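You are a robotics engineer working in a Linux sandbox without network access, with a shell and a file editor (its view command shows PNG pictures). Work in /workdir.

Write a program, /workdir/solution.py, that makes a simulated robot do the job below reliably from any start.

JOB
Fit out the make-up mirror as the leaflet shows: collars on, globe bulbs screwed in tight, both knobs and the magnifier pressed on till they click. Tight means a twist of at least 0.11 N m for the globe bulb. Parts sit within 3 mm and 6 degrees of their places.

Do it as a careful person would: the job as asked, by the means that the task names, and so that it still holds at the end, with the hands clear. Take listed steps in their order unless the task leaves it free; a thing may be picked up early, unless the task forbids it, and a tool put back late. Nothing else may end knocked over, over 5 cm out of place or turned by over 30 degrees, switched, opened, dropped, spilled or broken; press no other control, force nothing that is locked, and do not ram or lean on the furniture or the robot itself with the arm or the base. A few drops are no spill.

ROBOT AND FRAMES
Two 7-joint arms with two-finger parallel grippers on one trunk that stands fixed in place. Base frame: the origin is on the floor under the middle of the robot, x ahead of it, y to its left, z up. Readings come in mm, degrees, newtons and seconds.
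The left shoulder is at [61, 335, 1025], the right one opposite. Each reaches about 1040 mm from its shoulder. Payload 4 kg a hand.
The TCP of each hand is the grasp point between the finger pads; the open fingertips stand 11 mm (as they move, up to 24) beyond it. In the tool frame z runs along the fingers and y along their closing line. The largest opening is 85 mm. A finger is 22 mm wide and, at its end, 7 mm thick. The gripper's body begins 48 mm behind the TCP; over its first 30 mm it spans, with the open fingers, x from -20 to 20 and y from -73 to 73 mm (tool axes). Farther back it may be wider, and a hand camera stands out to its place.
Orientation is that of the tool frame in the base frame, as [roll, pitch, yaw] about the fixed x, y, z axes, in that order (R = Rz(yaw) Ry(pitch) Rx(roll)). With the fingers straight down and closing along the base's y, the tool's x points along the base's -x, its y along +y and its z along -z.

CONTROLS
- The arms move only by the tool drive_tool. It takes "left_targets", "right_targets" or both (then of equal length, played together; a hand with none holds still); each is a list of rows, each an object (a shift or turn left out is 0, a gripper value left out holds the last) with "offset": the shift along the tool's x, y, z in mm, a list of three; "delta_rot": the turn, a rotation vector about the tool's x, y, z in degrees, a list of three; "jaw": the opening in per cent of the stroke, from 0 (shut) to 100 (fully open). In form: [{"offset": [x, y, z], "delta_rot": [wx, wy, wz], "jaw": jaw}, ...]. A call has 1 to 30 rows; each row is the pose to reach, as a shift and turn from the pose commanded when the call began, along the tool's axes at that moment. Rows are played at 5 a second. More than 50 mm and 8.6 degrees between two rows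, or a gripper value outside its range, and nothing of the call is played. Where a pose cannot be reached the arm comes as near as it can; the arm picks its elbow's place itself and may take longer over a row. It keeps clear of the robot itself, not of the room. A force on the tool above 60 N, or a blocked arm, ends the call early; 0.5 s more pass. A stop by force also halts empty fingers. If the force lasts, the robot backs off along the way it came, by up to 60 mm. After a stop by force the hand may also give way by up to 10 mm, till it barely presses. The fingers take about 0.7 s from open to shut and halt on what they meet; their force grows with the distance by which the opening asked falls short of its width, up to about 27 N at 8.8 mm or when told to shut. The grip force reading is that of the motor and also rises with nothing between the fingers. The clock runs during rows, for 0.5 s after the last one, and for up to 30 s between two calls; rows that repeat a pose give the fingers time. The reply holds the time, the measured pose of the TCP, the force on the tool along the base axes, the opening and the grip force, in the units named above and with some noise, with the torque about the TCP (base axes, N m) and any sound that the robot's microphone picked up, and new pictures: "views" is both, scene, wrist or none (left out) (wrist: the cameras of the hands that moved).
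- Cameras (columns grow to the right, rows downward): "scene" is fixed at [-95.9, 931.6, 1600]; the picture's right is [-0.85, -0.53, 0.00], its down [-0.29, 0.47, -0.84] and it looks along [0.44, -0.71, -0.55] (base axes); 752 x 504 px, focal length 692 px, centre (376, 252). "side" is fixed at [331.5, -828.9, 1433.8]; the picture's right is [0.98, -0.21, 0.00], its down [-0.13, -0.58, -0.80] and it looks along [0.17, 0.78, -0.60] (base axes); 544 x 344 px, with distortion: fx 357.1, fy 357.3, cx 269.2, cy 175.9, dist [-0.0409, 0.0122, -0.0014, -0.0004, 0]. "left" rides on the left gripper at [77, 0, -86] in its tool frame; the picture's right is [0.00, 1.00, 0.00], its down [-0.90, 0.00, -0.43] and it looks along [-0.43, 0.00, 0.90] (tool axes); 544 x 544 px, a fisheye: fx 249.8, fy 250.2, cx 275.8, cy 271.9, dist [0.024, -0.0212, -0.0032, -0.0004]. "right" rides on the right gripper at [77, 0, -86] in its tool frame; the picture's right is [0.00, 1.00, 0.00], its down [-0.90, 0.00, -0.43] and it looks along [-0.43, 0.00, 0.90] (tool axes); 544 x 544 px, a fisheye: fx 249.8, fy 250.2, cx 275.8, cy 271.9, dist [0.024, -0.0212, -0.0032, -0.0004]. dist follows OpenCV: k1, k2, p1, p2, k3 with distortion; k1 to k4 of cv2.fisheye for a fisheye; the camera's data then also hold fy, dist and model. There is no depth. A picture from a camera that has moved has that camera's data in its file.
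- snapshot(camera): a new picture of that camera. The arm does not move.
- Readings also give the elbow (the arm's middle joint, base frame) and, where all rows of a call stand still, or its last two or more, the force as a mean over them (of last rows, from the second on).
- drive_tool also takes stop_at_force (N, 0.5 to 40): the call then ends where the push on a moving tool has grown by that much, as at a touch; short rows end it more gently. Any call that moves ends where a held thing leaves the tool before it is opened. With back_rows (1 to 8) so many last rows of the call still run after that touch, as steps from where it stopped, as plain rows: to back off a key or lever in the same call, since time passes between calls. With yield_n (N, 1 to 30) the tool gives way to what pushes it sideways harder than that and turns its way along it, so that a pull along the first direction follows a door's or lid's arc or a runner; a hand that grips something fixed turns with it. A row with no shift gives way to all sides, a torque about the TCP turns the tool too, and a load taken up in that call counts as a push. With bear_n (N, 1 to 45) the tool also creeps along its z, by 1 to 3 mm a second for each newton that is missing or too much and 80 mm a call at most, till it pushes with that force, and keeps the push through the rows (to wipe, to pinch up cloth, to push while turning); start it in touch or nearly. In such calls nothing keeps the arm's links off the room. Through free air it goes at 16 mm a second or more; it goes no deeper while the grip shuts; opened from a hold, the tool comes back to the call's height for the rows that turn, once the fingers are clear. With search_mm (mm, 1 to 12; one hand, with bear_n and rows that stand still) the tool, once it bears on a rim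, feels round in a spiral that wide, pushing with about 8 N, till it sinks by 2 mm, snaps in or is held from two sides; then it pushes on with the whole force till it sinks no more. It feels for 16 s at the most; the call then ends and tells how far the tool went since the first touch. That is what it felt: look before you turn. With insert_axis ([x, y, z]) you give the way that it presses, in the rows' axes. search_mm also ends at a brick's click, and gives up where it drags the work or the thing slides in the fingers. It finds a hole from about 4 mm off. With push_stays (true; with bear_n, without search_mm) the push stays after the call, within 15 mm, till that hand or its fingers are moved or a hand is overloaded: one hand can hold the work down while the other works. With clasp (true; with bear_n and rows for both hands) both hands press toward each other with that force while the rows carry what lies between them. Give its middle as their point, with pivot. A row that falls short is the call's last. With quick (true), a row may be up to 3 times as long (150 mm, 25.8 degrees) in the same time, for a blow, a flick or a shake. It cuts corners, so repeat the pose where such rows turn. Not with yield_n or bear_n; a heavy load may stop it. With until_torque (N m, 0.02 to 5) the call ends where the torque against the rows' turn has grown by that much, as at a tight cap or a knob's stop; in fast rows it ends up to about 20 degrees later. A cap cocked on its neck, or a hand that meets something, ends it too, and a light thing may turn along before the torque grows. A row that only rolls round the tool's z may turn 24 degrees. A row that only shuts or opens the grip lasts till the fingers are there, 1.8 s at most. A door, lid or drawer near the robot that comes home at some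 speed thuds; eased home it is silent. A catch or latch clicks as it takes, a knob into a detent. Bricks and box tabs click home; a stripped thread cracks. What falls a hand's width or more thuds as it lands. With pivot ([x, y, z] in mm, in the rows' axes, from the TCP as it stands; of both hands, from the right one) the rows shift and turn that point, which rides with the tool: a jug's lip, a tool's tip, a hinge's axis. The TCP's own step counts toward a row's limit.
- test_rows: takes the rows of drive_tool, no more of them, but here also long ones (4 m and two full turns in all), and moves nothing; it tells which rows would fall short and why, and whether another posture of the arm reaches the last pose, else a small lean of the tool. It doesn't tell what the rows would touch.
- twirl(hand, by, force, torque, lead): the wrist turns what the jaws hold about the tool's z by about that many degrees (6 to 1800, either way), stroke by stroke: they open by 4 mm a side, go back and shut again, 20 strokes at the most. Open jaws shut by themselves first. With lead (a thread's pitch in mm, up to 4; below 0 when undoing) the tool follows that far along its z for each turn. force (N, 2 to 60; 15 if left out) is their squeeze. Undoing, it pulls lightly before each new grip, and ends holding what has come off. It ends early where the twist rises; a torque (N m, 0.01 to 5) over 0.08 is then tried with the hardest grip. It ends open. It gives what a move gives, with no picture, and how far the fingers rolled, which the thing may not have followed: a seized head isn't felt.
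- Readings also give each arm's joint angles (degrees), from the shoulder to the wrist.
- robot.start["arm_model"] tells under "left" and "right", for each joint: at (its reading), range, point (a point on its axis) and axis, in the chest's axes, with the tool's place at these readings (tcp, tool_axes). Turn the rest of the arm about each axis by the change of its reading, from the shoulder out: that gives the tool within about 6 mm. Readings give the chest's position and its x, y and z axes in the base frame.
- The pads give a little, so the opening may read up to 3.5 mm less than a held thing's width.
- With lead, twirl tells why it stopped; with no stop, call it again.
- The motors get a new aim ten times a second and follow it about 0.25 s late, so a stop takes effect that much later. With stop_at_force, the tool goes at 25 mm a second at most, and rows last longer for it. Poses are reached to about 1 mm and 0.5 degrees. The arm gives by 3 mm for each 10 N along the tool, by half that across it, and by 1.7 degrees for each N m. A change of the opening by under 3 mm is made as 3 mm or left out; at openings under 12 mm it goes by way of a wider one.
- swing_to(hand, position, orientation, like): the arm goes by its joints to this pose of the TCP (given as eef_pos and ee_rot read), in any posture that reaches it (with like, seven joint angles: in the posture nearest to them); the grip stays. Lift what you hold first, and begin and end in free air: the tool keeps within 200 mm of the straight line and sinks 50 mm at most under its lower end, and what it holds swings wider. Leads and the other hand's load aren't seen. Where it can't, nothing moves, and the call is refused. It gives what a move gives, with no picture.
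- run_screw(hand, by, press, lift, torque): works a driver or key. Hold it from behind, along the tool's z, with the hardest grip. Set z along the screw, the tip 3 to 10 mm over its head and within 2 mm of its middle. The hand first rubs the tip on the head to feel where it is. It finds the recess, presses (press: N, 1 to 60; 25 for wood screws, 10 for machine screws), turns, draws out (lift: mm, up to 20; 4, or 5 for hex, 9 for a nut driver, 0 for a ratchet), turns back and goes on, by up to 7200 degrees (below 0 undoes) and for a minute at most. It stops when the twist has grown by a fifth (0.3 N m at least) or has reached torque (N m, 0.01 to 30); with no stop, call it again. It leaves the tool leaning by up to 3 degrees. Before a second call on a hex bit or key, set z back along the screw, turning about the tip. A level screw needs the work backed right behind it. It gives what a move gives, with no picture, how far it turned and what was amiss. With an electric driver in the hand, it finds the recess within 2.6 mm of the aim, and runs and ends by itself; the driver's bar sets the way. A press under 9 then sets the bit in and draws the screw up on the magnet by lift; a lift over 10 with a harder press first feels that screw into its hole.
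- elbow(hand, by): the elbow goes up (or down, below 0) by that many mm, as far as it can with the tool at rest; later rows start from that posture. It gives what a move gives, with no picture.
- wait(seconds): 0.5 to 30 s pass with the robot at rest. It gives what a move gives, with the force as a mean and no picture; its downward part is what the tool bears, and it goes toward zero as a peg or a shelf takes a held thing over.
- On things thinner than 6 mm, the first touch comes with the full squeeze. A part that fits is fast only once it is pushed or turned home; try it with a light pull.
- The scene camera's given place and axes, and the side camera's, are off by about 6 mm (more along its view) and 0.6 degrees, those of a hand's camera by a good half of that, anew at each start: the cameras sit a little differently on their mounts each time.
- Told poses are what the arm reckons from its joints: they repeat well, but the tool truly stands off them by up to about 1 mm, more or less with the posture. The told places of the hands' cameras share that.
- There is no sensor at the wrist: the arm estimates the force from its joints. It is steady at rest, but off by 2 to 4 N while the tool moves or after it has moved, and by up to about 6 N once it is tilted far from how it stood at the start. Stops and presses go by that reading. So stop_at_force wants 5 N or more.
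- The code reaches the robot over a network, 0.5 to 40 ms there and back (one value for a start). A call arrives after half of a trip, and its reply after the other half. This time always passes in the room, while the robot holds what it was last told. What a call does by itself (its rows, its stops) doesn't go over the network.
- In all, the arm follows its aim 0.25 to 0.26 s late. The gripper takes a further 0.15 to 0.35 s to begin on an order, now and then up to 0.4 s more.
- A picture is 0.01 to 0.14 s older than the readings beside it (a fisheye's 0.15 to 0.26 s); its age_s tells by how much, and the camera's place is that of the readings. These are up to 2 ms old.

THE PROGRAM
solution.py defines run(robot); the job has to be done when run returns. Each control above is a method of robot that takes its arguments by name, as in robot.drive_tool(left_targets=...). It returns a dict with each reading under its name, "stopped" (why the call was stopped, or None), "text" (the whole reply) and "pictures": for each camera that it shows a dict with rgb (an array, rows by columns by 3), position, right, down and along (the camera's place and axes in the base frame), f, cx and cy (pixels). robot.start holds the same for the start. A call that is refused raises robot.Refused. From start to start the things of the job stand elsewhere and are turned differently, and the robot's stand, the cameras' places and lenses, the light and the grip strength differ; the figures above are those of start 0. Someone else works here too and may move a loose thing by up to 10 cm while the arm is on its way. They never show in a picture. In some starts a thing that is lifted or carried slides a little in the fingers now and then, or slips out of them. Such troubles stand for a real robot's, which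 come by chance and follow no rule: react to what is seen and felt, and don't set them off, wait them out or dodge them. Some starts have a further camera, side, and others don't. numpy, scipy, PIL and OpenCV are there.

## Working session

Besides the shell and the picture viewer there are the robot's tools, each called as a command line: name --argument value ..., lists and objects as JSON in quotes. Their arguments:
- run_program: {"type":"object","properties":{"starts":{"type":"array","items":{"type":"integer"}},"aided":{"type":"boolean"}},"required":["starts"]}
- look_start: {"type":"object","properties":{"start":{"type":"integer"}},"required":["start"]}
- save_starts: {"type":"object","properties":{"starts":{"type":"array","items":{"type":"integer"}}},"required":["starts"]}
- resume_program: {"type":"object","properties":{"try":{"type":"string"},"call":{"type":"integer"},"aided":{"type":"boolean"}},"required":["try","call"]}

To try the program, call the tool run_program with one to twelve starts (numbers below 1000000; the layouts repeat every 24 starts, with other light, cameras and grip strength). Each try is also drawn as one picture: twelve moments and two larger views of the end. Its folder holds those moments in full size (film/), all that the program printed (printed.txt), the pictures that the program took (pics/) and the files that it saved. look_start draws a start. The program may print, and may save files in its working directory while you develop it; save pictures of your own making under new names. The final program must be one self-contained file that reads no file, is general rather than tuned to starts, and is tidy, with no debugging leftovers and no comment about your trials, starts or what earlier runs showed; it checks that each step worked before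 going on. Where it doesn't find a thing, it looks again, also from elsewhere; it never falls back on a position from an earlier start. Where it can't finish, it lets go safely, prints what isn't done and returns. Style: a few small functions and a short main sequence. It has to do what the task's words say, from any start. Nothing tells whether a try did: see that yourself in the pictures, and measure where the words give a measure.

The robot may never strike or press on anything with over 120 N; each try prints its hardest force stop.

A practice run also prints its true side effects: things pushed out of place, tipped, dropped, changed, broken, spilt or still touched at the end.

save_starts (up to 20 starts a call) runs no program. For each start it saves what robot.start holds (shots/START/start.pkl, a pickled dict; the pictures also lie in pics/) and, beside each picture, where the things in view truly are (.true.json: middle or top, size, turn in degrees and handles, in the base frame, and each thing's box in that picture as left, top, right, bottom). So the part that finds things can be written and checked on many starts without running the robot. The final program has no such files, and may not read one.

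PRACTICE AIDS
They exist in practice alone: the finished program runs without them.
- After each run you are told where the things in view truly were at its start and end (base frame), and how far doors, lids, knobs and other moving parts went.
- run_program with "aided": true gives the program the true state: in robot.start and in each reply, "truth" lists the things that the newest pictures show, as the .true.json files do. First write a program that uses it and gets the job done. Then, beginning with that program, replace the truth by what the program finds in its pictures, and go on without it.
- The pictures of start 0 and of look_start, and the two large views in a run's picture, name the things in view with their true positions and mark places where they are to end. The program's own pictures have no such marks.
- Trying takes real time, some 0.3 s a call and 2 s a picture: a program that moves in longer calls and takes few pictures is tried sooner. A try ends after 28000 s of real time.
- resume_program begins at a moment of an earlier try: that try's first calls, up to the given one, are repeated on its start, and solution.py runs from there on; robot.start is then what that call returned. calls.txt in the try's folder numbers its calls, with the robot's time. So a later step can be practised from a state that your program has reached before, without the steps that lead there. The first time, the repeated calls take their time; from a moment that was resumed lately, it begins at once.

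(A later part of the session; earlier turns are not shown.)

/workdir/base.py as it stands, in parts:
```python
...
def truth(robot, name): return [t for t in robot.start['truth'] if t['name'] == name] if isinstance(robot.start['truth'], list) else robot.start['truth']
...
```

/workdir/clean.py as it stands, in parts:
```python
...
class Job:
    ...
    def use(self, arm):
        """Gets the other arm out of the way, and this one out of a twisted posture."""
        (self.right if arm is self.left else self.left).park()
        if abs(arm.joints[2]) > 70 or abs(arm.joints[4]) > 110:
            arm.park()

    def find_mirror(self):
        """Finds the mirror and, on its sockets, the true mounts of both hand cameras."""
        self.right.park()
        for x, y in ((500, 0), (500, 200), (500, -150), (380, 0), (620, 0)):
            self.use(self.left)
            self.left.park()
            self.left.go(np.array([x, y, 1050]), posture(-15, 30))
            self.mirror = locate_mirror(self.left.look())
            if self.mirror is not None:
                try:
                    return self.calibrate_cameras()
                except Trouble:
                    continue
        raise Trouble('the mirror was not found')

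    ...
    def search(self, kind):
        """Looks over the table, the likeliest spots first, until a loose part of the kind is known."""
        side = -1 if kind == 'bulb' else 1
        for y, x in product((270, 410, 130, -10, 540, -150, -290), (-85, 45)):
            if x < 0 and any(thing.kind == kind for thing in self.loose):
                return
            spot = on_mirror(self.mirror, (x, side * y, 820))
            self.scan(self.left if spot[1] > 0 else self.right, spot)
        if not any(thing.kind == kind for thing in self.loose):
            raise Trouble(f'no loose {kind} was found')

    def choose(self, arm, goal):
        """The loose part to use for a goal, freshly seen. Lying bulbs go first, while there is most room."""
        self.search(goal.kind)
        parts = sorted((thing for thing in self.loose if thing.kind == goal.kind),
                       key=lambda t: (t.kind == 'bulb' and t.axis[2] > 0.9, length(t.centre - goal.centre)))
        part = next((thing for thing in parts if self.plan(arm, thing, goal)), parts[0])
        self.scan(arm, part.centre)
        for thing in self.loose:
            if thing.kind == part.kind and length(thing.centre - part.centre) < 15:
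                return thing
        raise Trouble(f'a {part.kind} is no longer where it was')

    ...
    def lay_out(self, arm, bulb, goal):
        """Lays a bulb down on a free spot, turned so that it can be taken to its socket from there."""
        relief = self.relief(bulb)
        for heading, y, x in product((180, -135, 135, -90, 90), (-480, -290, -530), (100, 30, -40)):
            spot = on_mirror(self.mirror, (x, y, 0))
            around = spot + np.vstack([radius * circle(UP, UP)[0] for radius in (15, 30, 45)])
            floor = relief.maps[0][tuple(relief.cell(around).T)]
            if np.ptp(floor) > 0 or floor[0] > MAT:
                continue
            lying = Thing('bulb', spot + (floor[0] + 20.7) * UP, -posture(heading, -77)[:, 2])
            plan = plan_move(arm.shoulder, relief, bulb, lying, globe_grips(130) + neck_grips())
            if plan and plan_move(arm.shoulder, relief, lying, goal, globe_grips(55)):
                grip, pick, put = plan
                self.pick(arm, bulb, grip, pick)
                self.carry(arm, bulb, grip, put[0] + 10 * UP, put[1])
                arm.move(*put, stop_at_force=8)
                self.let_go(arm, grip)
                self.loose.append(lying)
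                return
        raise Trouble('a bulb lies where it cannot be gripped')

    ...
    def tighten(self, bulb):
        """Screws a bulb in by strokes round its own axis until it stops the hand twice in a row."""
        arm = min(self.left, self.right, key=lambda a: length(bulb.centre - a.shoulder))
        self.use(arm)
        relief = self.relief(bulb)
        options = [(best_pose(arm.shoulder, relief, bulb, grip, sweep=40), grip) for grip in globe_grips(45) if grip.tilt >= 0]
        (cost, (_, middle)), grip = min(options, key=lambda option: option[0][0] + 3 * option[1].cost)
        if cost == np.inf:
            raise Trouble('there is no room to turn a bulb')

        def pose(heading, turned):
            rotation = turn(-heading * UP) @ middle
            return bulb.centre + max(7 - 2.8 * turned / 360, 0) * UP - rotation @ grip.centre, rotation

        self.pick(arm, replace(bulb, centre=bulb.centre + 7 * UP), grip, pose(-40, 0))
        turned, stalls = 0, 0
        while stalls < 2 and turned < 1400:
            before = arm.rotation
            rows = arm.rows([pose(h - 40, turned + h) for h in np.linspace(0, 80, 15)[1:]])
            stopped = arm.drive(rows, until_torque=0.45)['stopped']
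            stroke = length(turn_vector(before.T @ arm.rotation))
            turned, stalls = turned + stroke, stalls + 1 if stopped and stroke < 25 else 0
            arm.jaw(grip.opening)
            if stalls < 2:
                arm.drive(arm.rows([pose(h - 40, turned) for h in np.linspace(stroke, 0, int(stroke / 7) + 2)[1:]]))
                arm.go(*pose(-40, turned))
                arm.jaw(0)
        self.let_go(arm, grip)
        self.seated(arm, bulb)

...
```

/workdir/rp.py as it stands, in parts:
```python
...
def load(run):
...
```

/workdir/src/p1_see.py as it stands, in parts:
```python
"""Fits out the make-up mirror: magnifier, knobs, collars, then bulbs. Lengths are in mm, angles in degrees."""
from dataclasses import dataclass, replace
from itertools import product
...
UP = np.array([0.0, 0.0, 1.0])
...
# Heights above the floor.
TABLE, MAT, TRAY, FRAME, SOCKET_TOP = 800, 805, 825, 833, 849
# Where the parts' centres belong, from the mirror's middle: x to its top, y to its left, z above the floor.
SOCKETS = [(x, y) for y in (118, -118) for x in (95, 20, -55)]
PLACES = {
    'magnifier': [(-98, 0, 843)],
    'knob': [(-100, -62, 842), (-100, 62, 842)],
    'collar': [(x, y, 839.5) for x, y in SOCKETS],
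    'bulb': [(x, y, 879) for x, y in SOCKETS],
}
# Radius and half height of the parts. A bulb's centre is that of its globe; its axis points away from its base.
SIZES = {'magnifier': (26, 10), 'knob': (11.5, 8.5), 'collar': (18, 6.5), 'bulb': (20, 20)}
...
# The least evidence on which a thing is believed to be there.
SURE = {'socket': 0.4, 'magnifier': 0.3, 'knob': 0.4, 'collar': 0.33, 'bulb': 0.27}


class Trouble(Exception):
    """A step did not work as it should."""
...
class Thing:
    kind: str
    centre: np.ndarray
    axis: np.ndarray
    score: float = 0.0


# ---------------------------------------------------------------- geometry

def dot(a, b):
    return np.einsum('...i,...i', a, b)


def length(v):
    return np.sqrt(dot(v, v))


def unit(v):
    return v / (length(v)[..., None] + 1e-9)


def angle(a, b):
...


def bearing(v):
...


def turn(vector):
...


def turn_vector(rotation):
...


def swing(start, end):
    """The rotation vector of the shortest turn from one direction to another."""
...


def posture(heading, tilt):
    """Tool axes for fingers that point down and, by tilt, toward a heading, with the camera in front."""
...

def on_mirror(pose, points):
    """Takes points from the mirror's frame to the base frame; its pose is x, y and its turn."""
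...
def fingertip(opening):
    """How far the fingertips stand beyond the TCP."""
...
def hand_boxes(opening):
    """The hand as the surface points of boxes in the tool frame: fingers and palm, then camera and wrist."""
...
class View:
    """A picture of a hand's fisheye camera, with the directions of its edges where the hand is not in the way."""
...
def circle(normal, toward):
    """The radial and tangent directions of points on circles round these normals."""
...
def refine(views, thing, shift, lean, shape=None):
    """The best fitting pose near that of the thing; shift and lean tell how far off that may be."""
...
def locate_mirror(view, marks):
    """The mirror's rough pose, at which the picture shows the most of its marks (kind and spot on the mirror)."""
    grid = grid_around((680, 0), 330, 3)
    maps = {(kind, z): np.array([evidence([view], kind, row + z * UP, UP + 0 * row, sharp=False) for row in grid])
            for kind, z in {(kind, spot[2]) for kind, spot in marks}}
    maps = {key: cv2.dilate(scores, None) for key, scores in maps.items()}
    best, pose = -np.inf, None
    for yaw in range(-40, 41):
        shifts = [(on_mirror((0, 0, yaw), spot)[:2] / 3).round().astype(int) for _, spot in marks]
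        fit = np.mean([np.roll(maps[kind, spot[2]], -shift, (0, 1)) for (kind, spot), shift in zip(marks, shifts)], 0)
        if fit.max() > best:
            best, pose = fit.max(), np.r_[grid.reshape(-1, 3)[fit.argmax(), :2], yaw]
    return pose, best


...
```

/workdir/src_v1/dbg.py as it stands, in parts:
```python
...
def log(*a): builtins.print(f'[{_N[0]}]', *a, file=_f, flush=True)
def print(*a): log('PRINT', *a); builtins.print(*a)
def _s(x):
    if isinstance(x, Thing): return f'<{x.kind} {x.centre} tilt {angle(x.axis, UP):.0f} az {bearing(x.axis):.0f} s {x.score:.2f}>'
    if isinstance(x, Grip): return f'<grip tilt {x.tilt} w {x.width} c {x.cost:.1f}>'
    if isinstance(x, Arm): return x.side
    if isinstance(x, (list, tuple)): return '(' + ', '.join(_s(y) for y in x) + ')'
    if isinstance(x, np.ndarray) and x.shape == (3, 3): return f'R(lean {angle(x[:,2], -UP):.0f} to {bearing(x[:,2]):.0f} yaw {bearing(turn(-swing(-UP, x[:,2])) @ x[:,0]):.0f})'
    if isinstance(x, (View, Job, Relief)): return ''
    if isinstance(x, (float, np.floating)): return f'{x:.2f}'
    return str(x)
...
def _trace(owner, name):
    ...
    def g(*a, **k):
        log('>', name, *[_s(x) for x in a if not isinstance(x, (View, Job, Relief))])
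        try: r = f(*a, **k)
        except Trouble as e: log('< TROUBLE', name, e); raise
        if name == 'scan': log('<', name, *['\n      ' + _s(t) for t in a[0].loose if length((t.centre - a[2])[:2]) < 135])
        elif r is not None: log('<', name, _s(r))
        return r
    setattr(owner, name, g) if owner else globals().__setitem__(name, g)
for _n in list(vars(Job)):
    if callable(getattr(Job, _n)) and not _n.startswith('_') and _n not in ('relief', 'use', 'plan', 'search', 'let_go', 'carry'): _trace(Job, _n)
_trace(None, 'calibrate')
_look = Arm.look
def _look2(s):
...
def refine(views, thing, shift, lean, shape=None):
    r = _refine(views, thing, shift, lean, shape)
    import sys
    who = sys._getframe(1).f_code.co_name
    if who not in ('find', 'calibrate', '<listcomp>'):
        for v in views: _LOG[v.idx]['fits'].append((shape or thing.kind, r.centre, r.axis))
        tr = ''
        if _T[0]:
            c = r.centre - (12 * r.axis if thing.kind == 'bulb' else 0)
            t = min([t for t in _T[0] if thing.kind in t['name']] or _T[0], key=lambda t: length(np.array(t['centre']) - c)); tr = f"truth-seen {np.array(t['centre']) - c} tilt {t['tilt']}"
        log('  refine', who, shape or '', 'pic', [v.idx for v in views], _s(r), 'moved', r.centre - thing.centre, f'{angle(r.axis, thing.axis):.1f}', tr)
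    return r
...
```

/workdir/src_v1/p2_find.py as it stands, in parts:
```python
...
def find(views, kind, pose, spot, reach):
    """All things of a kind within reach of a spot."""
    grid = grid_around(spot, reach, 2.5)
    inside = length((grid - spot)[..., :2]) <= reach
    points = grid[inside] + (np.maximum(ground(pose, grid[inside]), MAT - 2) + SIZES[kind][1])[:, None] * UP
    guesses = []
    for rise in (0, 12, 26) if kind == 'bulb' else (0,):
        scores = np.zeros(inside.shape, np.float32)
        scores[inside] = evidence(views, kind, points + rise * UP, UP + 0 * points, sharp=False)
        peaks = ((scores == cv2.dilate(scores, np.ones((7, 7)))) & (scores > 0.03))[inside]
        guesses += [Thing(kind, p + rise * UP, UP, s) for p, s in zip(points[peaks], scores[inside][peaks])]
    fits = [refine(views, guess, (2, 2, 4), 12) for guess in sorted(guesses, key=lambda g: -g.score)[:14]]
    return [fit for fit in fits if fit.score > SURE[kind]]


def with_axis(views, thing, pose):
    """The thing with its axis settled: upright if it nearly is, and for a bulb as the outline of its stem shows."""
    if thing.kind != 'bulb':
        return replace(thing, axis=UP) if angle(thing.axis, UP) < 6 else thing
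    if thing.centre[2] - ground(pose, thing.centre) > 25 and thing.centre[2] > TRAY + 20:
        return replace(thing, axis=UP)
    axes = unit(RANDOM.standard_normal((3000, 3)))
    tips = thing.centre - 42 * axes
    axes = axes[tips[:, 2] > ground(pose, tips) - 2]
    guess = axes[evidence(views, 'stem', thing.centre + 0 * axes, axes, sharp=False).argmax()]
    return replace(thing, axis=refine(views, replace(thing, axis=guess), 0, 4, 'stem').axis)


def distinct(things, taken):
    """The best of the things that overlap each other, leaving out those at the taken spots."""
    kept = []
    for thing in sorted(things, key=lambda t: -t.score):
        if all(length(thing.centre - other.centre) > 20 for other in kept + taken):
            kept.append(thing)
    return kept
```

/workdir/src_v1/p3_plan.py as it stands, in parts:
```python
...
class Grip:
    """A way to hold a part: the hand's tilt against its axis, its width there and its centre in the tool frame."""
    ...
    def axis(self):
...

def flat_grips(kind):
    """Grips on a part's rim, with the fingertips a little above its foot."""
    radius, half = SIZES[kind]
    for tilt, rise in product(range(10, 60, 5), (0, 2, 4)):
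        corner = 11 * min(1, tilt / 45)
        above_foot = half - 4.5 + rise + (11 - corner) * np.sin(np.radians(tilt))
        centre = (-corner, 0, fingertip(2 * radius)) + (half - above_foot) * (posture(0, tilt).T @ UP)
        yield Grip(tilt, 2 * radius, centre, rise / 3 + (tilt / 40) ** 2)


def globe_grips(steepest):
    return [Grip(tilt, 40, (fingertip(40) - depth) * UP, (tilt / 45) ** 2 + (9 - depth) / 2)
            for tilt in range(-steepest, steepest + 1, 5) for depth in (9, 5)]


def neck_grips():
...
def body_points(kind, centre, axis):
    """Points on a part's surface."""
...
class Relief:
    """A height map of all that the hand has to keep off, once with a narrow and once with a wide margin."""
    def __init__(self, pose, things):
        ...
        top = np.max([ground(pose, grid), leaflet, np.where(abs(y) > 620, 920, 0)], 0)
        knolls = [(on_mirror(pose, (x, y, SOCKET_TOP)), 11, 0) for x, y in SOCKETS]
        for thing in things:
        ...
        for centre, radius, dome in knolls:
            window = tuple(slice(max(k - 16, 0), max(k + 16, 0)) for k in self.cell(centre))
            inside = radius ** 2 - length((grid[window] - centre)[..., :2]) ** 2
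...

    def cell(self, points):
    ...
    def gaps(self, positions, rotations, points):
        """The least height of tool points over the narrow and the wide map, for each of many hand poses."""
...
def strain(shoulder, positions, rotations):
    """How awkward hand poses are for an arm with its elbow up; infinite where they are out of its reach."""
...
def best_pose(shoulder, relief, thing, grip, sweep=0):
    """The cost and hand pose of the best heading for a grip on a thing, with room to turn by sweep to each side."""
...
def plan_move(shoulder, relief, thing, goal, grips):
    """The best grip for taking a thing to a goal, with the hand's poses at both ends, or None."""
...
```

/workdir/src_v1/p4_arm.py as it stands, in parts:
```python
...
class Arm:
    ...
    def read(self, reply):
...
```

```bash
cd /workdir && cat > t9.py <<'E'
import sys,glob,pickle,time,collections
exec(open('src/p1_see.py').read()+open('src/p2_find.py').read())
np.set_printoptions(precision=2,suppress=True,linewidth=200)
cal=pickle.load(open('cal.pkl','rb'))
for k in SURE: SURE[k]=0.15
true=collections.defaultdict(list); false=collections.defaultdict(list)
for r in sorted(glob.glob('runs/01[01]_*')):
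    L=pickle.load(open(r+'/log.pkl','rb')); T=pickle.load(open(r+'/truth.pkl','rb'))
    V=lambda l: View(l,cal[r,l['side']][3:],l['p'],l['R'],l['width'])
    C=[l for l in L if l['tag']=='close' and l['side']=='left']
    for a,b in zip(C[::2],C[1::2]):
        vs=[V(a),V(b)]; t=a['thing']; spot=np.array(t['centre'])
        for kind in SIZES:
            for f in find(vs,kind,cal[r,'left'],spot,40):
                d=length(f.centre-spot)
                if kind in t['name'] and d<8: true[kind].append((r,tuple(spot),f.score,*(f.centre-spot),angle(f.axis,UP),t['tilt']))
                elif not any(kind in o['name'] and length(f.centre-o['centre'])<15 for o in T): false[kind].append((round(f.score,2),r[8:],f.centre.round()))
pickle.dump((dict(true),dict(false)),open('t9.pkl','wb'))
for kind in true:
    best={}
    for x in true[kind]:
        if x[:2] not in best or x[2]>best[x[:2]][0]: best[x[:2]]=x[2:]
    A=np.array(list(best.values())); flat=A[:,5]<1
    print(kind,len(A),'score',np.percentile(A[:,0],[0,10,50]),'err mean',A[:,1:4].mean(0),'sd',A[:,1:4].std(0),'max',abs(A[:,1:4]).max(0),'tilt flat',np.percentile(A[flat,4],[50,90,100]),'tilted',A[~flat][:,4:].round().tolist())
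for kind in false: print(kind,sorted(false[kind],key=lambda x:-x[0])[:4])
E
time python t9.py
```

```text
Traceback (most recent call last):
  File "/workdir/t9.py", line 24, in <module>
    print(kind,len(A),'score',np.percentile(A[:,0],[0,10,50]),'err mean',A[:,1:4].mean(0),'sd',A[:,1:4].std(0),'max',abs(A[:,1:4]).max(0),'tilt flat',np.percentile(A[flat,4],[50,90,100]),'tilted',A[~flat][:,4:].round().tolist())
                                                                                                                                                      ~~~~~~~~~~~~~^^^^^^^^^^^^^^^^^^^^^^^
IndexError: index -1 is out of bounds for axis 0 with size 0

real	0m13.527s
user	0m13.525s
sys	0m0.163s
```

```bash
cd /workdir && cat > t9.py <<'E'
import sys,glob,pickle,time,collections
exec(open('src/p1_see.py').read()+open('src/p2_find.py').read())
np.set_printoptions(precision=2,suppress=True,linewidth=200)
cal=pickle.load(open('cal.pkl','rb'))
for k in SURE: SURE[k]=0.15
true=collections.defaultdict(list); false=collections.defaultdict(list)
for r in sorted(glob.glob('runs/01[01]_*')):
    L=pickle.load(open(r+'/log.pkl','rb')); T=pickle.load(open(r+'/truth.pkl','rb'))
    V=lambda l: View(l,cal[r,l['side']][3:],l['p'],l['R'],l['width'])
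    C=[l for l in L if l['tag']=='close' and l['side']=='left']
    for a,b in zip(C[::2],C[1::2]):
        vs=[V(a),V(b)]; spot=np.array(a['thing']['centre'])
        for kind in SIZES:
            for f in find(vs,kind,cal[r,'left'],spot,120):
                ts=[o for o in T if kind in o['name'] and length(f.centre-o['centre'])<15]
                if ts: t=ts[0]; true[kind].append((r,tuple(spot)+tuple(t['centre']),f.score,*(f.centre-t['centre']),angle(f.axis,UP),t['tilt']))
                elif min(length((on_mirror(cal[r,'left'],(x,y,0))-f.centre)[:2]) for x,y in SOCKETS)>12: false[kind].append((round(f.score,2),r[8:],f.centre.round()))
for kind in true:
    best={}
    for x in true[kind]:
        if x[:2] not in best or x[2]>best[x[:2]][0]: best[x[:2]]=x[2:]
    A=np.array(list(best.values())); flat=A[:,5]<1
    print(kind,len(A),'score',np.percentile(A[:,0],[0,10,50]),'err mean',A[:,1:4].mean(0),'sd',A[:,1:4].std(0),'max',abs(A[:,1:4]).max(0),'tilt flat',np.percentile(A[flat,4],[50,90,100]),'tilted',A[~flat][:,4:].round().tolist())
for kind in false: print(kind,sorted(false[kind],key=lambda x:-x[0])[:4])
E
time python t9.py
```

```text
magnifier 27 score [0.32 0.42 0.57] err mean [ 0.2  -0.3  -0.43] sd [0.61 0.54 0.44] max [1.5  1.05 1.41] tilt flat [0.81 2.81 9.18] tilted [[9.0, 10.0], [9.0, 10.0], [8.0, 11.0], [10.0, 11.0]]
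knob 47 score [0.3  0.51 0.59] err mean [ 0.07 -0.14 -0.  ] sd [0.69 0.51 0.62] max [2.07 1.46 2.36] tilt flat [1.45 2.35 2.89] tilted [[14.0, 15.0], [14.0, 15.0], [27.0, 25.0], [27.0, 25.0], [17.0, 16.0], [20.0, 16.0], [13.0, 14.0], [20.0, 19.0], [18.0, 19.0], [11.0, 14.0], [17.0, 15.0], [17.0, 15.0], [22.0, 21.0], [20.0, 21.0], [14.0, 15.0], [15.0, 15.0], [20.0, 19.0], [18.0, 19.0], [21.0, 19.0], [17.0, 15.0], [17.0, 15.0], [24.0, 21.0], [19.0, 21.0]]
collar 125 score [0.25 0.48 0.62] err mean [ 0.06 -0.18  0.38] sd [0.84 0.53 0.69] max [6.17 1.52 2.35] tilt flat [1.46 3.09 6.23] tilted [[14.0, 14.0], [14.0, 14.0], [15.0, 14.0], [15.0, 14.0], [14.0, 12.0], [11.0, 12.0]]
knob [(np.float64(0.35), '_start3', array([679., 201., 812.])), (np.float64(0.34), '_start8', array([657., 302., 808.])), (np.float64(0.33), '_start1', array([678., 134., 805.])), (np.float64(0.33), '_start8', array([518., 248., 815.]))]
collar [(np.float64(0.23), '_start1', array([753., 270., 815.])), (np.float64(0.23), '_start20', array([717., 326., 811.])), (np.float64(0.23), '_start5', array([740., 270., 814.])), (np.float64(0.23), '_start7', array([608., 419., 814.]))]
bulb [(np.float64(0.37), '_start18', array([567., 312., 810.])), (np.float64(0.37), '_start18', array([567., 253., 809.])), (np.float64(0.37), '_start18', array([567., 310., 806.])), (np.float64(0.35), '_start10', array([627., 275., 830.]))]
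magnifier [(np.float64(0.24), '_start14', array([618., 204., 808.])), (np.float64(0.23), '_start18', array([568., 257., 808.])), (np.float64(0.23), '_start18', array([568., 317., 807.])), (np.float64(0.23), '_start3', array([616., 203., 801.]))]
real	1m17.188s
user	1m14.222s
sys	0m2.583s
```

```bash
cd /workdir && python - <<'E'
s=open('src/p1_see.py').read()
s=s.replace("""TABLE, MAT, TRAY, FRAME, SOCKET_TOP = 800, 805, 825, 833, 849
""","""TABLE, MAT, TRAY, FRAME = 800, 805, 825, 833
""")
s=s.replace("""# Radius and half height""","""# The sockets, the spindles and the magnifier's ring, by their tops and radii.
FIXTURES = [((x, y, 849), 11) for x, y in SOCKETS] + [((-100, -62, 846), 4), ((-100, 62, 846), 4), ((-98, 0, 840), 31)]
# Radius and half height""")
s=s.replace("""SURE = {'socket': 0.4, 'magnifier': 0.3, 'knob': 0.4, 'collar': 0.33, 'bulb': 0.27}
""","""SURE = {'socket': 0.4, 'magnifier': 0.3, 'knob': 0.38, 'collar': 0.3, 'bulb': 0.3}
# How far above its place a part starts to go in, and the force that takes it home.
FITS = {'magnifier': (10, 30), 'knob': (15, 24), 'collar': (20, 7), 'bulb': (11, 6)}
# A bulb that is just set in its socket stands this much higher than a tight one; it sinks by the pitch each turn.
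THREAD, PITCH = 7, 2.8
""")
s=s.replace('''    score: float = 0.0

''','''    score: float = 0.0


@dataclass(eq=False)
class Place:
    """A spot on the mirror, whether its part is on it, and whether that part is home: clicked, seated or tight."""
    kind: str
    spot: tuple
    filled: bool = False
    home: bool = False

    def part(self, mirror):
        rise = THREAD if self.kind == 'bulb' and not self.home else 0
        return Thing(self.kind, on_mirror(mirror, self.spot) + rise * UP, UP)

''',1)
s=s.replace("    return pose, best\n","    return pose\n")
open('src/p1_see.py','w').write(s)

s=open('src/p2_find.py').read()
s=s.replace("for rise in (0, 12, 26) if kind == 'bulb' else (0,):","for rise in (0, 12, 28) if kind == 'bulb' else (0, 12):")
s=s.replace("[:14]]","[:18]]")
s=s.replace("if fit.score > SURE[kind]]","if fit.score > SURE[kind] and fit.centre[2] > TABLE + SIZES[kind][1] - 3]")
s=s.replace("length(thing.centre - other.centre) > 20 for","length((thing.centre - other.centre)[:2]) > 20 for")
s=s.replace("if angle(thing.axis, UP) < 6 else","if angle(thing.axis, UP) < 5 else")
open('src/p2_find.py','w').write(s)

s=open('src/p3_plan.py').read()
i,j=s.index('def flat_grips'),s.index('def globe_grips')
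s=s[:i]+'''def rim_grips(kind):
    """Grips on a flat part's rim, with the fingertips' lowest corners at some depth under its top."""
    radius, half = SIZES[kind]
    for tilt, depth in product(range(10, 60, 5), (11, 9, 7)):
        corner = 11 * min(1, tilt / 45)
        sunk = depth - half - (11 - corner) * np.sin(np.radians(tilt))
        centre = (-corner, 0, fingertip(2 * radius)) + sunk * (posture(0, tilt).T @ UP)
        yield Grip(tilt, 2 * radius, centre, (11 - depth) / 3 + (tilt / 40) ** 2)


def presses(kind):
    """Ways to set the shut fingers on the middle of a flat part's top."""
    return [Grip(tilt, 0, (-11, 0, fingertip(0)) - SIZES[kind][1] * (posture(0, tilt).T @ UP), (tilt / 20) ** 2)
            for tilt in range(10, 60, 5)]


'''+s[j:]
s=s.replace("knolls = [(on_mirror(pose, (x, y, SOCKET_TOP)), 11, 0) for x, y in SOCKETS]","knolls = [(on_mirror(pose, spot), radius, 0) for spot, radius in FIXTURES]")
s=s.replace("max(k - 16, 0), max(k + 16, 0)","max(k - 17, 0), max(k + 17, 0)")
open('src/p3_plan.py','w').write(s)
E
cat > src/p4_arm.py <<'E'


# ---------------------------------------------------------------- moving

class Arm:
    def __init__(self, robot, side):
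        self.robot, self.side = robot, side
        self.sign = 1 if side == 'left' else -1
        self.shoulder = np.array([61, 335 * self.sign, 1025])
        self.mount = np.zeros(6)
        self.parked, self.clicks = False, 0
        self.read(robot.start)

    def read(self, reply):
        self.position = np.array(reply[f'{self.side}_eef_pos'], float)
        self.rotation = Rotation.from_euler('xyz', reply[f'{self.side}_ee_rot'], degrees=True).as_matrix()
        self.width, self.joints = reply[f'{self.side}_width'], reply[f'{self.side}_joint angles']
        self.clicks += bool(re.search('heard.*(snap|click)', reply['text']))
        return reply['stopped']

    def call(self, control, **arguments):
        """Runs one of the robot's controls. Returns why it stopped early, if it did."""
        self.parked = False
        try:
            return self.read(control(**arguments))
        except self.robot.Refused as refusal:
            raise Trouble(refusal) from None

    def drive(self, rows, **options):
        return self.call(self.robot.drive_tool, **{f'{self.side}_targets': rows}, **options)

    def jaw(self, opening):
        self.drive([{'jaw': min(opening / 0.85, 100)}])

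    def line(self, start, end, step=45):
        """Poses along a straight line. The hand leans over directly and rolls the way round that the wrist allows."""
        ends = []
        for position, rotation in (start, end):
            lean, ahead = swing(-UP, rotation[:, 2]), bearing(position - self.shoulder)
            yaw = bearing(turn(-lean) @ rotation[:, 0])
            ends.append(np.r_[position, lean, ahead + (yaw - ahead + 180) % 360 - 180])
        change = ends[1] - ends[0]
        count = int(max(length(change[:3]) / step, length(change[3:]) / 7)) + 1
        return [(x[:3], turn(x[3:6]) @ posture(x[6], 0)) for x in np.linspace(*ends, count + 1)[1:]]

    def follow(self, poses, **options):
        for k in range(0, len(poses), 22):
            rows = [{'offset': ((position - self.position) @ self.rotation).tolist(),
                     'delta_rot': turn_vector(self.rotation.T @ rotation).tolist()}
                    for position, rotation in poses[k:k + 22]]
            stopped = self.drive(rows, **options)
            if stopped:
                return stopped

    def miss(self, position, rotation):
        """How far the hand is from a pose, in mm or degrees."""
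        return max(length(position - self.position), length(turn_vector(self.rotation.T @ rotation)))

    def go(self, position, rotation=None, within=5):
        """A straight move through free air, which has to arrive."""
        goal = position, self.rotation if rotation is None else rotation
        for near in (0.4, within, within):
            if self.miss(*goal) > near and self.follow(self.line((self.position, self.rotation), goal) + [goal]):
                raise Trouble(f'the {self.side} hand met something')
        if self.miss(*goal) > max(within, 3):
            raise Trouble(f'the {self.side} hand did not reach its pose')

    def lower(self, depth, force, step=1.5):
        """Goes gently down, until the hand meets the force. Tells whether it did."""
        poses = self.line((self.position, self.rotation), (self.position - depth * UP, self.rotation), step)
        return bool(self.follow(poses, stop_at_force=force))

    def cross(self, relief, position, rotation, load=None):
        """Goes up and across to above a pose, as low as the hand and its load clear everything."""
        points = np.vstack(hand_boxes(self.width) + ([] if load is None else [load]))
        for height in max(self.position[2], position[2]) + np.arange(0, 200, 4):
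            start, end = np.r_[self.position[:2], height], np.r_[position[:2], height]
            poses = self.line((start, self.rotation), (end, rotation), step=8)
            if relief.gaps(*map(np.array, zip(*poses)), points)[1].min() > (15 if load is None else 4):
                break
        self.go(start)
        self.go(end, rotation)

    def travel(self, relief, position, rotation, load=None, within=5):
        self.cross(relief, position, rotation, load)
        self.go(position, rotation, within)

    def park(self):
        """Swings the empty hand to its own side, with the arm in its easiest posture."""
        if not self.parked:
            if self.position[2] < 990:
                self.go(np.r_[self.position[:2] - 50 * unit(self.position - self.shoulder)[:2], 1000], within=30)
            self.call(self.robot.swing_to, hand=self.side, position=[450, 430 * self.sign, 1030],
                      orientation=[180, -15, 0], like=[-17, 10, 0, 105, 0, 50, 17 * self.sign])
            self.parked = True

    def look(self):
        self.drive([{}])
        picture = self.robot.snapshot(camera=self.side)['pictures'][self.side]
        return View(picture, self.mount, self.position, self.rotation, self.width)

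    def viewpoint(self, spot, aside=0, roll=0, dip=0):
        """A hand pose from which the camera sees a spot, dip degrees from the fingers' direction."""
        for tilt in range(15, 65, 5):
            rotation = posture(bearing(spot - self.shoulder), tilt) @ turn(roll * UP)
            position = spot - rotation @ (230 * turn((0, -dip, 0)) @ UP + (77, aside, -86))
            position[2] = max(position[2], 935)
            if strain(self.shoulder, position[None], rotation[None])[0] < np.inf:
                break
        return position, rotation
E
cat > src/p5_job.py <<'E'


# ---------------------------------------------------------------- keeping track

class Bench:
    """What is known of the mirror and the parts, and the looking that keeps it up to date."""

    def __init__(self, robot):
        self.arms = self.left, self.right = Arm(robot, 'left'), Arm(robot, 'right')
        self.places = [Place(kind, spot) for kind, spots in PLACES.items() for spot in spots]
        self.mirror, self.loose, self.unseen = None, [], {}

    def fitted(self):
        return [place.part(self.mirror) for place in self.places if place.filled]

    def relief(self, without=None):
        return Relief(self.mirror, [thing for thing in self.loose + self.fitted()
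                                    if not without or length(thing.centre - without.centre) > 10])

    def marks(self):
        """The topmost thing at each spot of the mirror, to see its pose by."""
        tops = {spot: ('socket', (*spot, FRAME + 8)) for spot in SOCKETS}
        tops.update({place.spot[:2]: (place.kind, place.spot) for place in self.places if place.home})
        return list(tops.values())

    def use(self, arm):
        """Gets the other arm out of the way, and this one out of a twisted posture."""
        self.arms[arm is self.left].park()
        if abs(arm.joints[2]) > 70 or abs(arm.joints[4]) > 110:
            arm.park()

    def find_mirror(self):
        """Finds the mirror and, on its marks, the true mounts of both hand cameras."""
        for x, y in ((500, 0), (500, 200), (500, -150), (380, 0), (620, 0)):
            self.use(self.left)
            self.left.park()
            self.left.go(np.array([x, y, 1050]), posture(-15, 30), within=30)
            self.mirror = locate_mirror(self.left.look(), self.marks())
            if self.calibrate(self.right) and self.calibrate(self.left):
                return
        raise Trouble('the mirror was not found')

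    def calibrate(self, arm):
        self.use(arm)
        views = []
        for roll in (70, 0, -70):
            pose = arm.viewpoint(on_mirror(self.mirror, (20, 0, 845)), 0, roll * arm.sign, 13)
            arm.travel(self.relief(), *pose, within=30)
            views.append(arm.look())
        mirror, mount, count = register(views, self.marks(), self.mirror, arm.mount, (8, 8, 12, 1))
        if count >= 10:
            self.mirror, arm.mount = mirror, mount
        return count >= 10

    def look_at_mirror(self, arm):
        """A picture near the mirror, by which any small shift of it is followed."""
        view = arm.look()
        mirror, _, count = register([view], self.marks(), self.mirror, arm.mount, (2, 0.5, 0.01, 0.001))
        if not count:
            raise Trouble('the mirror is not where it was')
        self.mirror = mirror
        return view

    def note(self, thing):
        """Takes note of a part that is seen at one of the places."""
        for place in self.places:
            off = thing.centre - place.part(self.mirror).centre
            if place.kind == thing.kind and length(off[:2]) < 4 and off[2] < 3.5 and angle(thing.axis, UP) < 10:
                place.filled = True

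    def scan(self, spot, reach=125):
        """Looks at a spot from two sides and renews what is known of the parts round it."""
        arm = self.left if spot[1] > 0 else self.right
        self.use(arm)
        arm.jaw(85)
        views = []
        for pose in sorted((arm.viewpoint(spot, aside) for aside in (-60, 60)), key=lambda p: arm.miss(*p)):
            arm.travel(self.relief(), *pose, within=30)
            views.append(arm.look())
        found = [thing for kind in SIZES for thing in find(views, kind, self.mirror, spot, reach)]
        found = [with_axis(views, thing, self.mirror) for thing in distinct(found)]
        for thing in found:
            self.note(thing)
        found = [thing for thing in found if self.is_loose(thing)]
        self.loose = found + [old for old in self.loose if length((old.centre - spot)[:2]) > reach - 15
                              and all(length(old.centre - new.centre) > 20 for new in found)]

    def is_loose(self, thing):
        """False for what is only a fitted part, or a bare socket that looks like a knob."""
        near = [place for place in self.places if length((place.part(self.mirror).centre - thing.centre)[:2]) < 20]
        return not near or any(place.kind == thing.kind and not place.filled for place in near)

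    def parts(self, kind):
        return [thing for thing in self.loose if thing.kind == kind]

    def search(self, kind):
        """Looks over the table, the likeliest spots first, until all parts of a kind that are still needed are known."""
        side = -1 if kind == 'bulb' else 1
        if not self.parts(kind) and not self.unseen.get(side):
            self.unseen[side] = [(x, side * y, 820) for y in (270, 410, 130, -10, 540, -150, -290) for x in (-85, 45)]
        needed = sum(place.kind == kind and not place.filled for place in self.places)
        while len(self.parts(kind)) < needed and self.unseen.get(side):
            self.scan(on_mirror(self.mirror, self.unseen[side].pop(0)))
        if not self.parts(kind):
            raise Trouble(f'no loose {kind} was found')


# ---------------------------------------------------------------- the job

@dataclass
class Move:
    """The plan for taking a thing somewhere: by which arm and grip, from which hand pose to which."""
    thing: Thing
    arm: Arm
    grip: Grip
    pick: tuple
    put: tuple

    def load(self):
        return body_points(self.thing.kind, self.grip.centre, self.grip.axis)

    def check_grip(self):
        if abs(self.arm.width - self.grip.width) > 4:
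            raise Trouble(f'the {self.thing.kind} is not in the fingers')


class Job(Bench):
    carrying = None

    def plan(self, thing, goal, grips=None):
        grips = grips or (globe_grips(65) if thing.kind == 'bulb' else list(rim_grips(thing.kind)))
        for arm in sorted(self.arms, key=lambda a: length(thing.centre - a.shoulder)):
            plan = plan_move(arm.shoulder, self.relief(thing), thing, goal, grips)
            if plan:
                return Move(thing, arm, *plan)

    def choose(self, goal):
        """The loose part to use for a goal, freshly seen. Lying bulbs go first, while there is most room."""
        for _ in range(4):
            self.search(goal.kind)
            parts = sorted(self.parts(goal.kind),
                           key=lambda t: (t.kind == 'bulb' and t.axis[2] > 0.9, length(t.centre - goal.centre)))
            part = next((thing for thing in parts if self.plan(thing, goal)), parts[0])
            self.scan(part.centre)
            for thing in self.parts(goal.kind):
                if length(thing.centre - part.centre) < 20:
                    return thing
        raise Trouble(f'no {goal.kind} is where it was seen')

    def pick(self, move):
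        """Takes hold of a loose thing, after a last look to see that it is still there."""
        arm, thing, (position, rotation) = move.arm, move.thing, move.pick
        self.use(arm)
        arm.jaw(move.grip.opening)
        arm.travel(self.relief(), position + 45 * UP, rotation)
        seen = refine([arm.look()], thing, (1.5, 1.5, 0), 0)
        if seen.score < SURE[thing.kind] * 0.6 or length(seen.centre - thing.centre) > 3:
            raise Trouble(f'the {thing.kind} is no longer where it was')
        self.take(arm, position, rotation)
        move.check_grip()
        self.loose.remove(thing)
        self.carrying = move

    @staticmethod
    def take(arm, position, rotation):
        arm.go(position + 25 * UP, rotation, within=1)
        if arm.lower(arm.position[2] - position[2], 10, step=4) and arm.position[2] > position[2] + 2:
            raise Trouble('the fingers met something on their way down')
        arm.jaw(0)

    def let_go(self, arm):
        self.carrying = None
        arm.jaw(arm.width + 12)
        arm.go(arm.position + 45 * UP)

    def set_down(self, move, position, rotation):
        move.arm.travel(self.relief(), position + 15 * UP, rotation, move.load())
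        move.arm.lower(17, 6)
        self.let_go(move.arm)

    def lay_out(self, bulb, goal):
        """Lays a bulb down on a free spot, turned so that it can be taken to its socket from there."""
        relief = self.relief(bulb)
        for heading, y, x in product((180, -135, 135, -90, 90), (-480, -290, -530), (100, 30, -40)):
            spot = on_mirror(self.mirror, (x, y, 0))
            around = spot + np.vstack([radius * circle(UP, UP)[0] for radius in (15, 30, 45)])
            floor = relief.maps[0][tuple(relief.cell(around).T)]
            if np.ptp(floor) > 0 or floor[0] > MAT:
                continue
            lying = Thing('bulb', spot + (floor[0] + 20.7) * UP, -posture(heading, -77)[:, 2])
            move = self.plan(bulb, lying, globe_grips(130) + neck_grips())
            if move and self.plan(lying, goal, globe_grips(55)):
                self.pick(move)
                self.set_down(move, *move.put)
                self.loose.append(lying)
                return
        raise Trouble('a bulb lies where it cannot be gripped')

    def line_up(self, move, place):
        """Sees the held part and its place in one picture, and brings the part upright over the place."""
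        arm, grip, (position, rotation) = move.arm, move.grip, move.put
        rise = FITS[place.kind][0] * UP
        arm.cross(self.relief(), position + rise - 45 * unit(rotation[:, 0] * (1, 1, 0)), rotation, move.load())
        view = self.look_at_mirror(arm)
        move.check_grip()
        held = Thing(place.kind, arm.position + arm.rotation @ grip.centre, arm.rotation @ grip.axis)
        seen = refine([view], held, 2, 0 if place.kind == 'bulb' else 6)
        if seen.score > SURE[place.kind] * 0.6:
            held = seen if angle(seen.axis, UP) > 4 else replace(seen, axis=UP)
        level = turn(swing(held.axis, UP))
        position = place.part(self.mirror).centre + rise - level @ (held.centre - arm.position)
        arm.travel(self.relief(), position, level @ arm.rotation, move.load(), within=0.6)

    def insert(self, move, place):
        """Lowers the held part into its place, feeling for the way in if need be, and pushes it home."""
        arm, (rise, force) = move.arm, FITS[place.kind]
        for _ in range(3):
            self.line_up(move, place)
            deep, clicks = arm.position[2] - rise + 3.5, arm.clicks
            arm.lower(rise, 6)
            if arm.position[2] > deep:
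                arm.drive([{}] * 10, bear_n=9, search_mm=5, insert_axis=(-UP @ arm.rotation).tolist())
            move.check_grip()
            if arm.position[2] < deep:
                self.carrying = None
                arm.lower(20, force, step=1)
                place.home = arm.clicks > clicks
                return self.let_go(arm)
            arm.go(arm.position + 25 * UP)
        raise Trouble(f'the {place.kind} did not go in')

    def put_on(self, place):
        goal = place.part(self.mirror)
        thing = self.choose(goal)
        move = self.plan(thing, goal)
        if move:
            self.pick(move)
            self.insert(move, place)
            self.note(refine([move.arm.look()], place.part(self.mirror), 1.5, 0 if place.kind == 'bulb' else 3))
            if not place.filled:
                raise Trouble(f'the {place.kind} does not sit at its place')
        elif thing.kind == 'bulb':
            self.lay_out(thing, goal)
        else:
            raise Trouble(f'a {thing.kind} lies where it cannot be gripped')

    def press(self, place):
        """Presses on a part that has not clicked yet, with shut fingers."""
        part = place.part(self.mirror)
        move = self.plan(part, part, presses(place.kind))
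        if not move:
            raise Trouble(f'there is no room to press the {place.kind}')
        arm, clicks = move.arm, move.arm.clicks
        self.use(arm)
        arm.jaw(0)
        arm.travel(self.relief(), move.put[0] + 10 * UP, move.put[1], within=1)
        arm.lower(30, 38)
        place.home = arm.clicks > clicks
        arm.go(arm.position + 45 * UP)

    def tighten(self, place):
        """Screws a bulb in by strokes round its own axis until it stops the hand twice in a row."""
        bulb = place.part(self.mirror)
        arm, relief = min(self.arms, key=lambda a: length(bulb.centre - a.shoulder)), self.relief(bulb)
        options = [(best_pose(arm.shoulder, relief, bulb, grip, 40), grip) for grip in globe_grips(45) if grip.tilt >= 0]
        (cost, (position, middle)), grip = min(options, key=lambda option: option[0][0] + 3 * option[1].cost)
        if cost == np.inf:
            raise Trouble('there is no room to turn a bulb')
        self.use(arm)
        arm.jaw(grip.opening)
        arm.travel(self.relief(), position + 45 * UP - 45 * unit(middle[:, 0] * (1, 1, 0)), middle)
        rise = refine([self.look_at_mirror(arm)], place.part(self.mirror), (0.5, 0.5, 3), 0).centre[2] - place.spot[2]

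        def pose(heading, turned):
            rotation = turn((40 - heading) * UP) @ middle
            centre = on_mirror(self.mirror, place.spot) + max(min(rise, THREAD) - PITCH * turned / 360, 0) * UP
            return centre - rotation @ grip.centre, rotation

        arm.travel(self.relief(), pose(0, 0)[0] + 35 * UP, pose(0, 0)[1])
        self.take(arm, *pose(0, 0))
        turned, stalls = 0, 0
        while turned < 1400:
            Move(bulb, arm, grip, None, None).check_grip()
            before = arm.rotation
            stopped = arm.follow([pose(h, turned + h) for h in np.linspace(0, 80, 15)[1:]], until_torque=0.45)
            stroke = length(turn_vector(before.T @ arm.rotation))
            turned, stalls = turned + stroke, stalls + 1 if stopped and stroke < 25 else 0
            if stalls == 2:
                break
            arm.jaw(grip.opening)
            arm.follow([pose(h, turned) for h in np.linspace(stroke, 0, int(stroke / 7) + 2)[1:]])
            arm.go(*pose(0, turned))
            arm.jaw(0)
        self.let_go(arm)
        seen = refine([arm.look()], place.part(self.mirror), (0.7, 0.7, 4), 0)
        place.home = stalls == 2 and seen.centre[2] < place.spot[2] + 3

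    def recover(self):
        """Puts back what is still held and takes the hands away."""
        move, self.carrying = self.carrying, None
        if move and move.arm.width > 10:
            self.set_down(move, *move.pick)
            self.loose.append(move.thing)
        for arm in self.arms:
            if not arm.parked:
                self.let_go(arm)

    def complete(self, place):
        """Works on a place until its part is home. After a mishap it looks at everything afresh."""
        for _ in range(8):
            try:
                if not place.filled:
                    self.put_on(place)
                place.home = place.filled and (place.home or place.kind == 'collar')
                if place.filled and not place.home:
                    (self.tighten if place.kind == 'bulb' else self.press)(place)
                if place.home:
                    return
            except Trouble:
                self.recover()
                if not self.calibrate(self.right if place.kind == 'bulb' else self.left):
                    self.find_mirror()
                self.scan(place.part(self.mirror).centre)
        raise Trouble(f'a {place.kind} could not be fitted')


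def run(robot):
    job = Job(robot)
    try:
        job.find_mirror()
        for place in job.places:
            job.complete(place)
    except Trouble as trouble:
        print(f'Stopped: {trouble}. Not done:', ', '.join(place.kind for place in job.places if not place.home))
    for arm in job.arms:
        arm.park()
E
python - <<'E'
s=open('/workdir/src/p2_find.py').read()
s=s.replace('''def distinct(things, taken):
    """The best of the things that overlap each other, leaving out those at the taken spots."""''','''def distinct(things):
    """The best of the things that overlap each other."""''').replace("in kept + taken","in kept")
open('/workdir/src/p2_find.py','w').write(s)
s=open('/workdir/src/p1_see.py').read()
s=s.replace("from dataclasses import","import re\nfrom dataclasses import",1)
open('/workdir/src/p1_see.py','w').write(s)
s=open('/workdir/src/dbg.py').read()
s=s.replace("""for _n in list(vars(Job)):
    if callable(getattr(Job, _n)) and not _n.startswith('_') and _n not in ('relief', 'use', 'plan', 'search', 'let_go', 'carry'): _trace(Job, _n)
_trace(None, 'calibrate')
""","""for _o in (Bench, Job):
    for _n in list(vars(_o)):
        if callable(getattr(_o, _n)) and not _n.startswith('_') and _n not in ('relief', 'use', 'plan', 'search', 'let_go', 'fitted', 'marks', 'parts', 'is_loose', 'note', 'take', 'look_at_mirror', 'choose', 'calibrate', 'line_up', 'insert'): _trace(_o, _n)
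_register = register
def register(views, marks, pose, mount, leeway):
    r = _register(views, marks, pose, mount, leeway)
    log('  register', [v.idx for v in views], r[0], 'moved', r[0] - pose, 'n', r[2], r[1] if len(views) > 1 else '')
    return r
_tinit = Trouble.__init__
def _tinit2(s, *a): _tinit(s, *a); log('TROUBLE', *a)
Trouble.__init__ = _tinit2
""")
s=s.replace("        try: r = f(*a, **k)\n        except Trouble as e: log('< TROUBLE', name, e); raise\n","        r = f(*a, **k)\n")
s=s.replace("length((t.centre - a[2])[:2]) < 135","length((t.centre - a[1])[:2]) < 135")
s=s.replace("('find', 'calibrate', '<listcomp>')","('find', 'register', '<listcomp>')")
s=s.replace("    if isinstance(x, Arm): return x.side\n","    if isinstance(x, Arm): return x.side\n    if isinstance(x, Move): return _s((x.thing, x.arm, x.grip, x.pick[1], x.put[1]))\n    if isinstance(x, Place): return f'{x.kind}{x.spot[:2]}'\n")
open('/workdir/src/dbg.py','w').write(s)
E
./mk.sh; python - <<'E'
import pickle
st=pickle.load(open('/workdir/shots/0/start.pkl','rb')); print([k for k in st])
E
```

```text
885 clean.py
['stopped', 'text', 'clock', 'left_eef_pos', 'left_ee_rot', 'left_force', 'left_moment', 'left_width', 'left_gripper_force', 'left_joint angles', 'left_elbow', 'right_eef_pos', 'right_ee_rot', 'right_force', 'right_moment', 'right_width', 'right_gripper_force', 'right_joint angles', 'right_elbow', 'chest position', 'chest axes', 'pictures', 'arm_model']
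```

run_program --starts '[0]' --aided true

```text
start 0: the program ran to its end; ended at 1093 s after 788 calls; force stops 0; side effects: none; picture: runs/015_start0/film.png
truly, at the start (base frame, mm): make-up mirror middle [625.0, 20.0, 827.0], turned -90.0 degrees; brass collar middle [515.0, 235.0, 811.0], turned -90.0 degrees; brass collar middle [515.0, 300.0, 811.0], turned -90.0 degrees; brass collar middle [580.0, 235.0, 811.0], turned -90.0 degrees; brass collar middle [580.0, 300.0, 811.0], turned -90.0 degrees; brass collar middle [638.0, 250.0, 811.0], turned -137.0 degrees; brass collar middle [651.0, 314.0, 811.0], turned 26.0 degrees; globe bulb middle [523.0, -219.0, 841.0], turned -90.0 degrees; globe bulb middle [585.0, -219.0, 841.0], turned -90.0 degrees; globe bulb middle [647.0, -219.0, 841.0], turned -90.0 degrees; globe bulb middle [606.0, -435.0, 817.0], turned 28.0 degrees; globe bulb middle [585.0, -281.0, 841.0], turned -90.0 degrees; globe bulb middle [510.0, -442.0, 817.0], turned 137.0 degrees; dimmer knob middle [526.0, 414.0, 814.0], turned -123.0 degrees; dimmer knob middle [655.0, 370.0, 814.0], turned -90.0 degrees; spot magnifier middle [582.0, 370.0, 815.0], turned -90.0 degrees
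truly, at the end (base frame, mm): make-up mirror middle [625.0, 20.0, 827.0], turned -90.0 degrees; brass collar middle [570.0, 138.0, 839.0], turned -99.0 degrees; brass collar middle [570.0, -98.0, 839.0], turned -130.0 degrees; brass collar middle [645.0, 138.0, 839.0], turned -99.0 degrees; brass collar middle [645.0, -98.0, 839.0], turned -130.0 degrees; brass collar middle [720.0, 138.0, 839.0], turned -148.0 degrees; brass collar middle [720.0, -98.0, 839.0], turned -9.0 degrees; globe bulb middle [523.0, -219.0, 841.0], turned -90.0 degrees; globe bulb middle [585.0, -219.0, 841.0], turned -90.0 degrees; globe bulb middle [647.0, -219.0, 841.0], turned -90.0 degrees; globe bulb middle [616.0, -429.0, 816.0], turned 30.0 degrees; globe bulb middle [585.0, -281.0, 841.0], turned -90.0 degrees; globe bulb middle [510.0, -442.0, 817.0], turned 137.0 degrees; dimmer knob middle [525.0, 82.0, 842.0], turned 136.0 degrees; dimmer knob middle [525.0, -42.0, 842.0], turned 180.0 degrees; spot magnifier middle [527.0, 20.0, 843.0], turned -120.0 degrees
Stopped: a bulb could not be fitted. Not done: bulb, bulb, bulb, bulb, bulb, bulb
```

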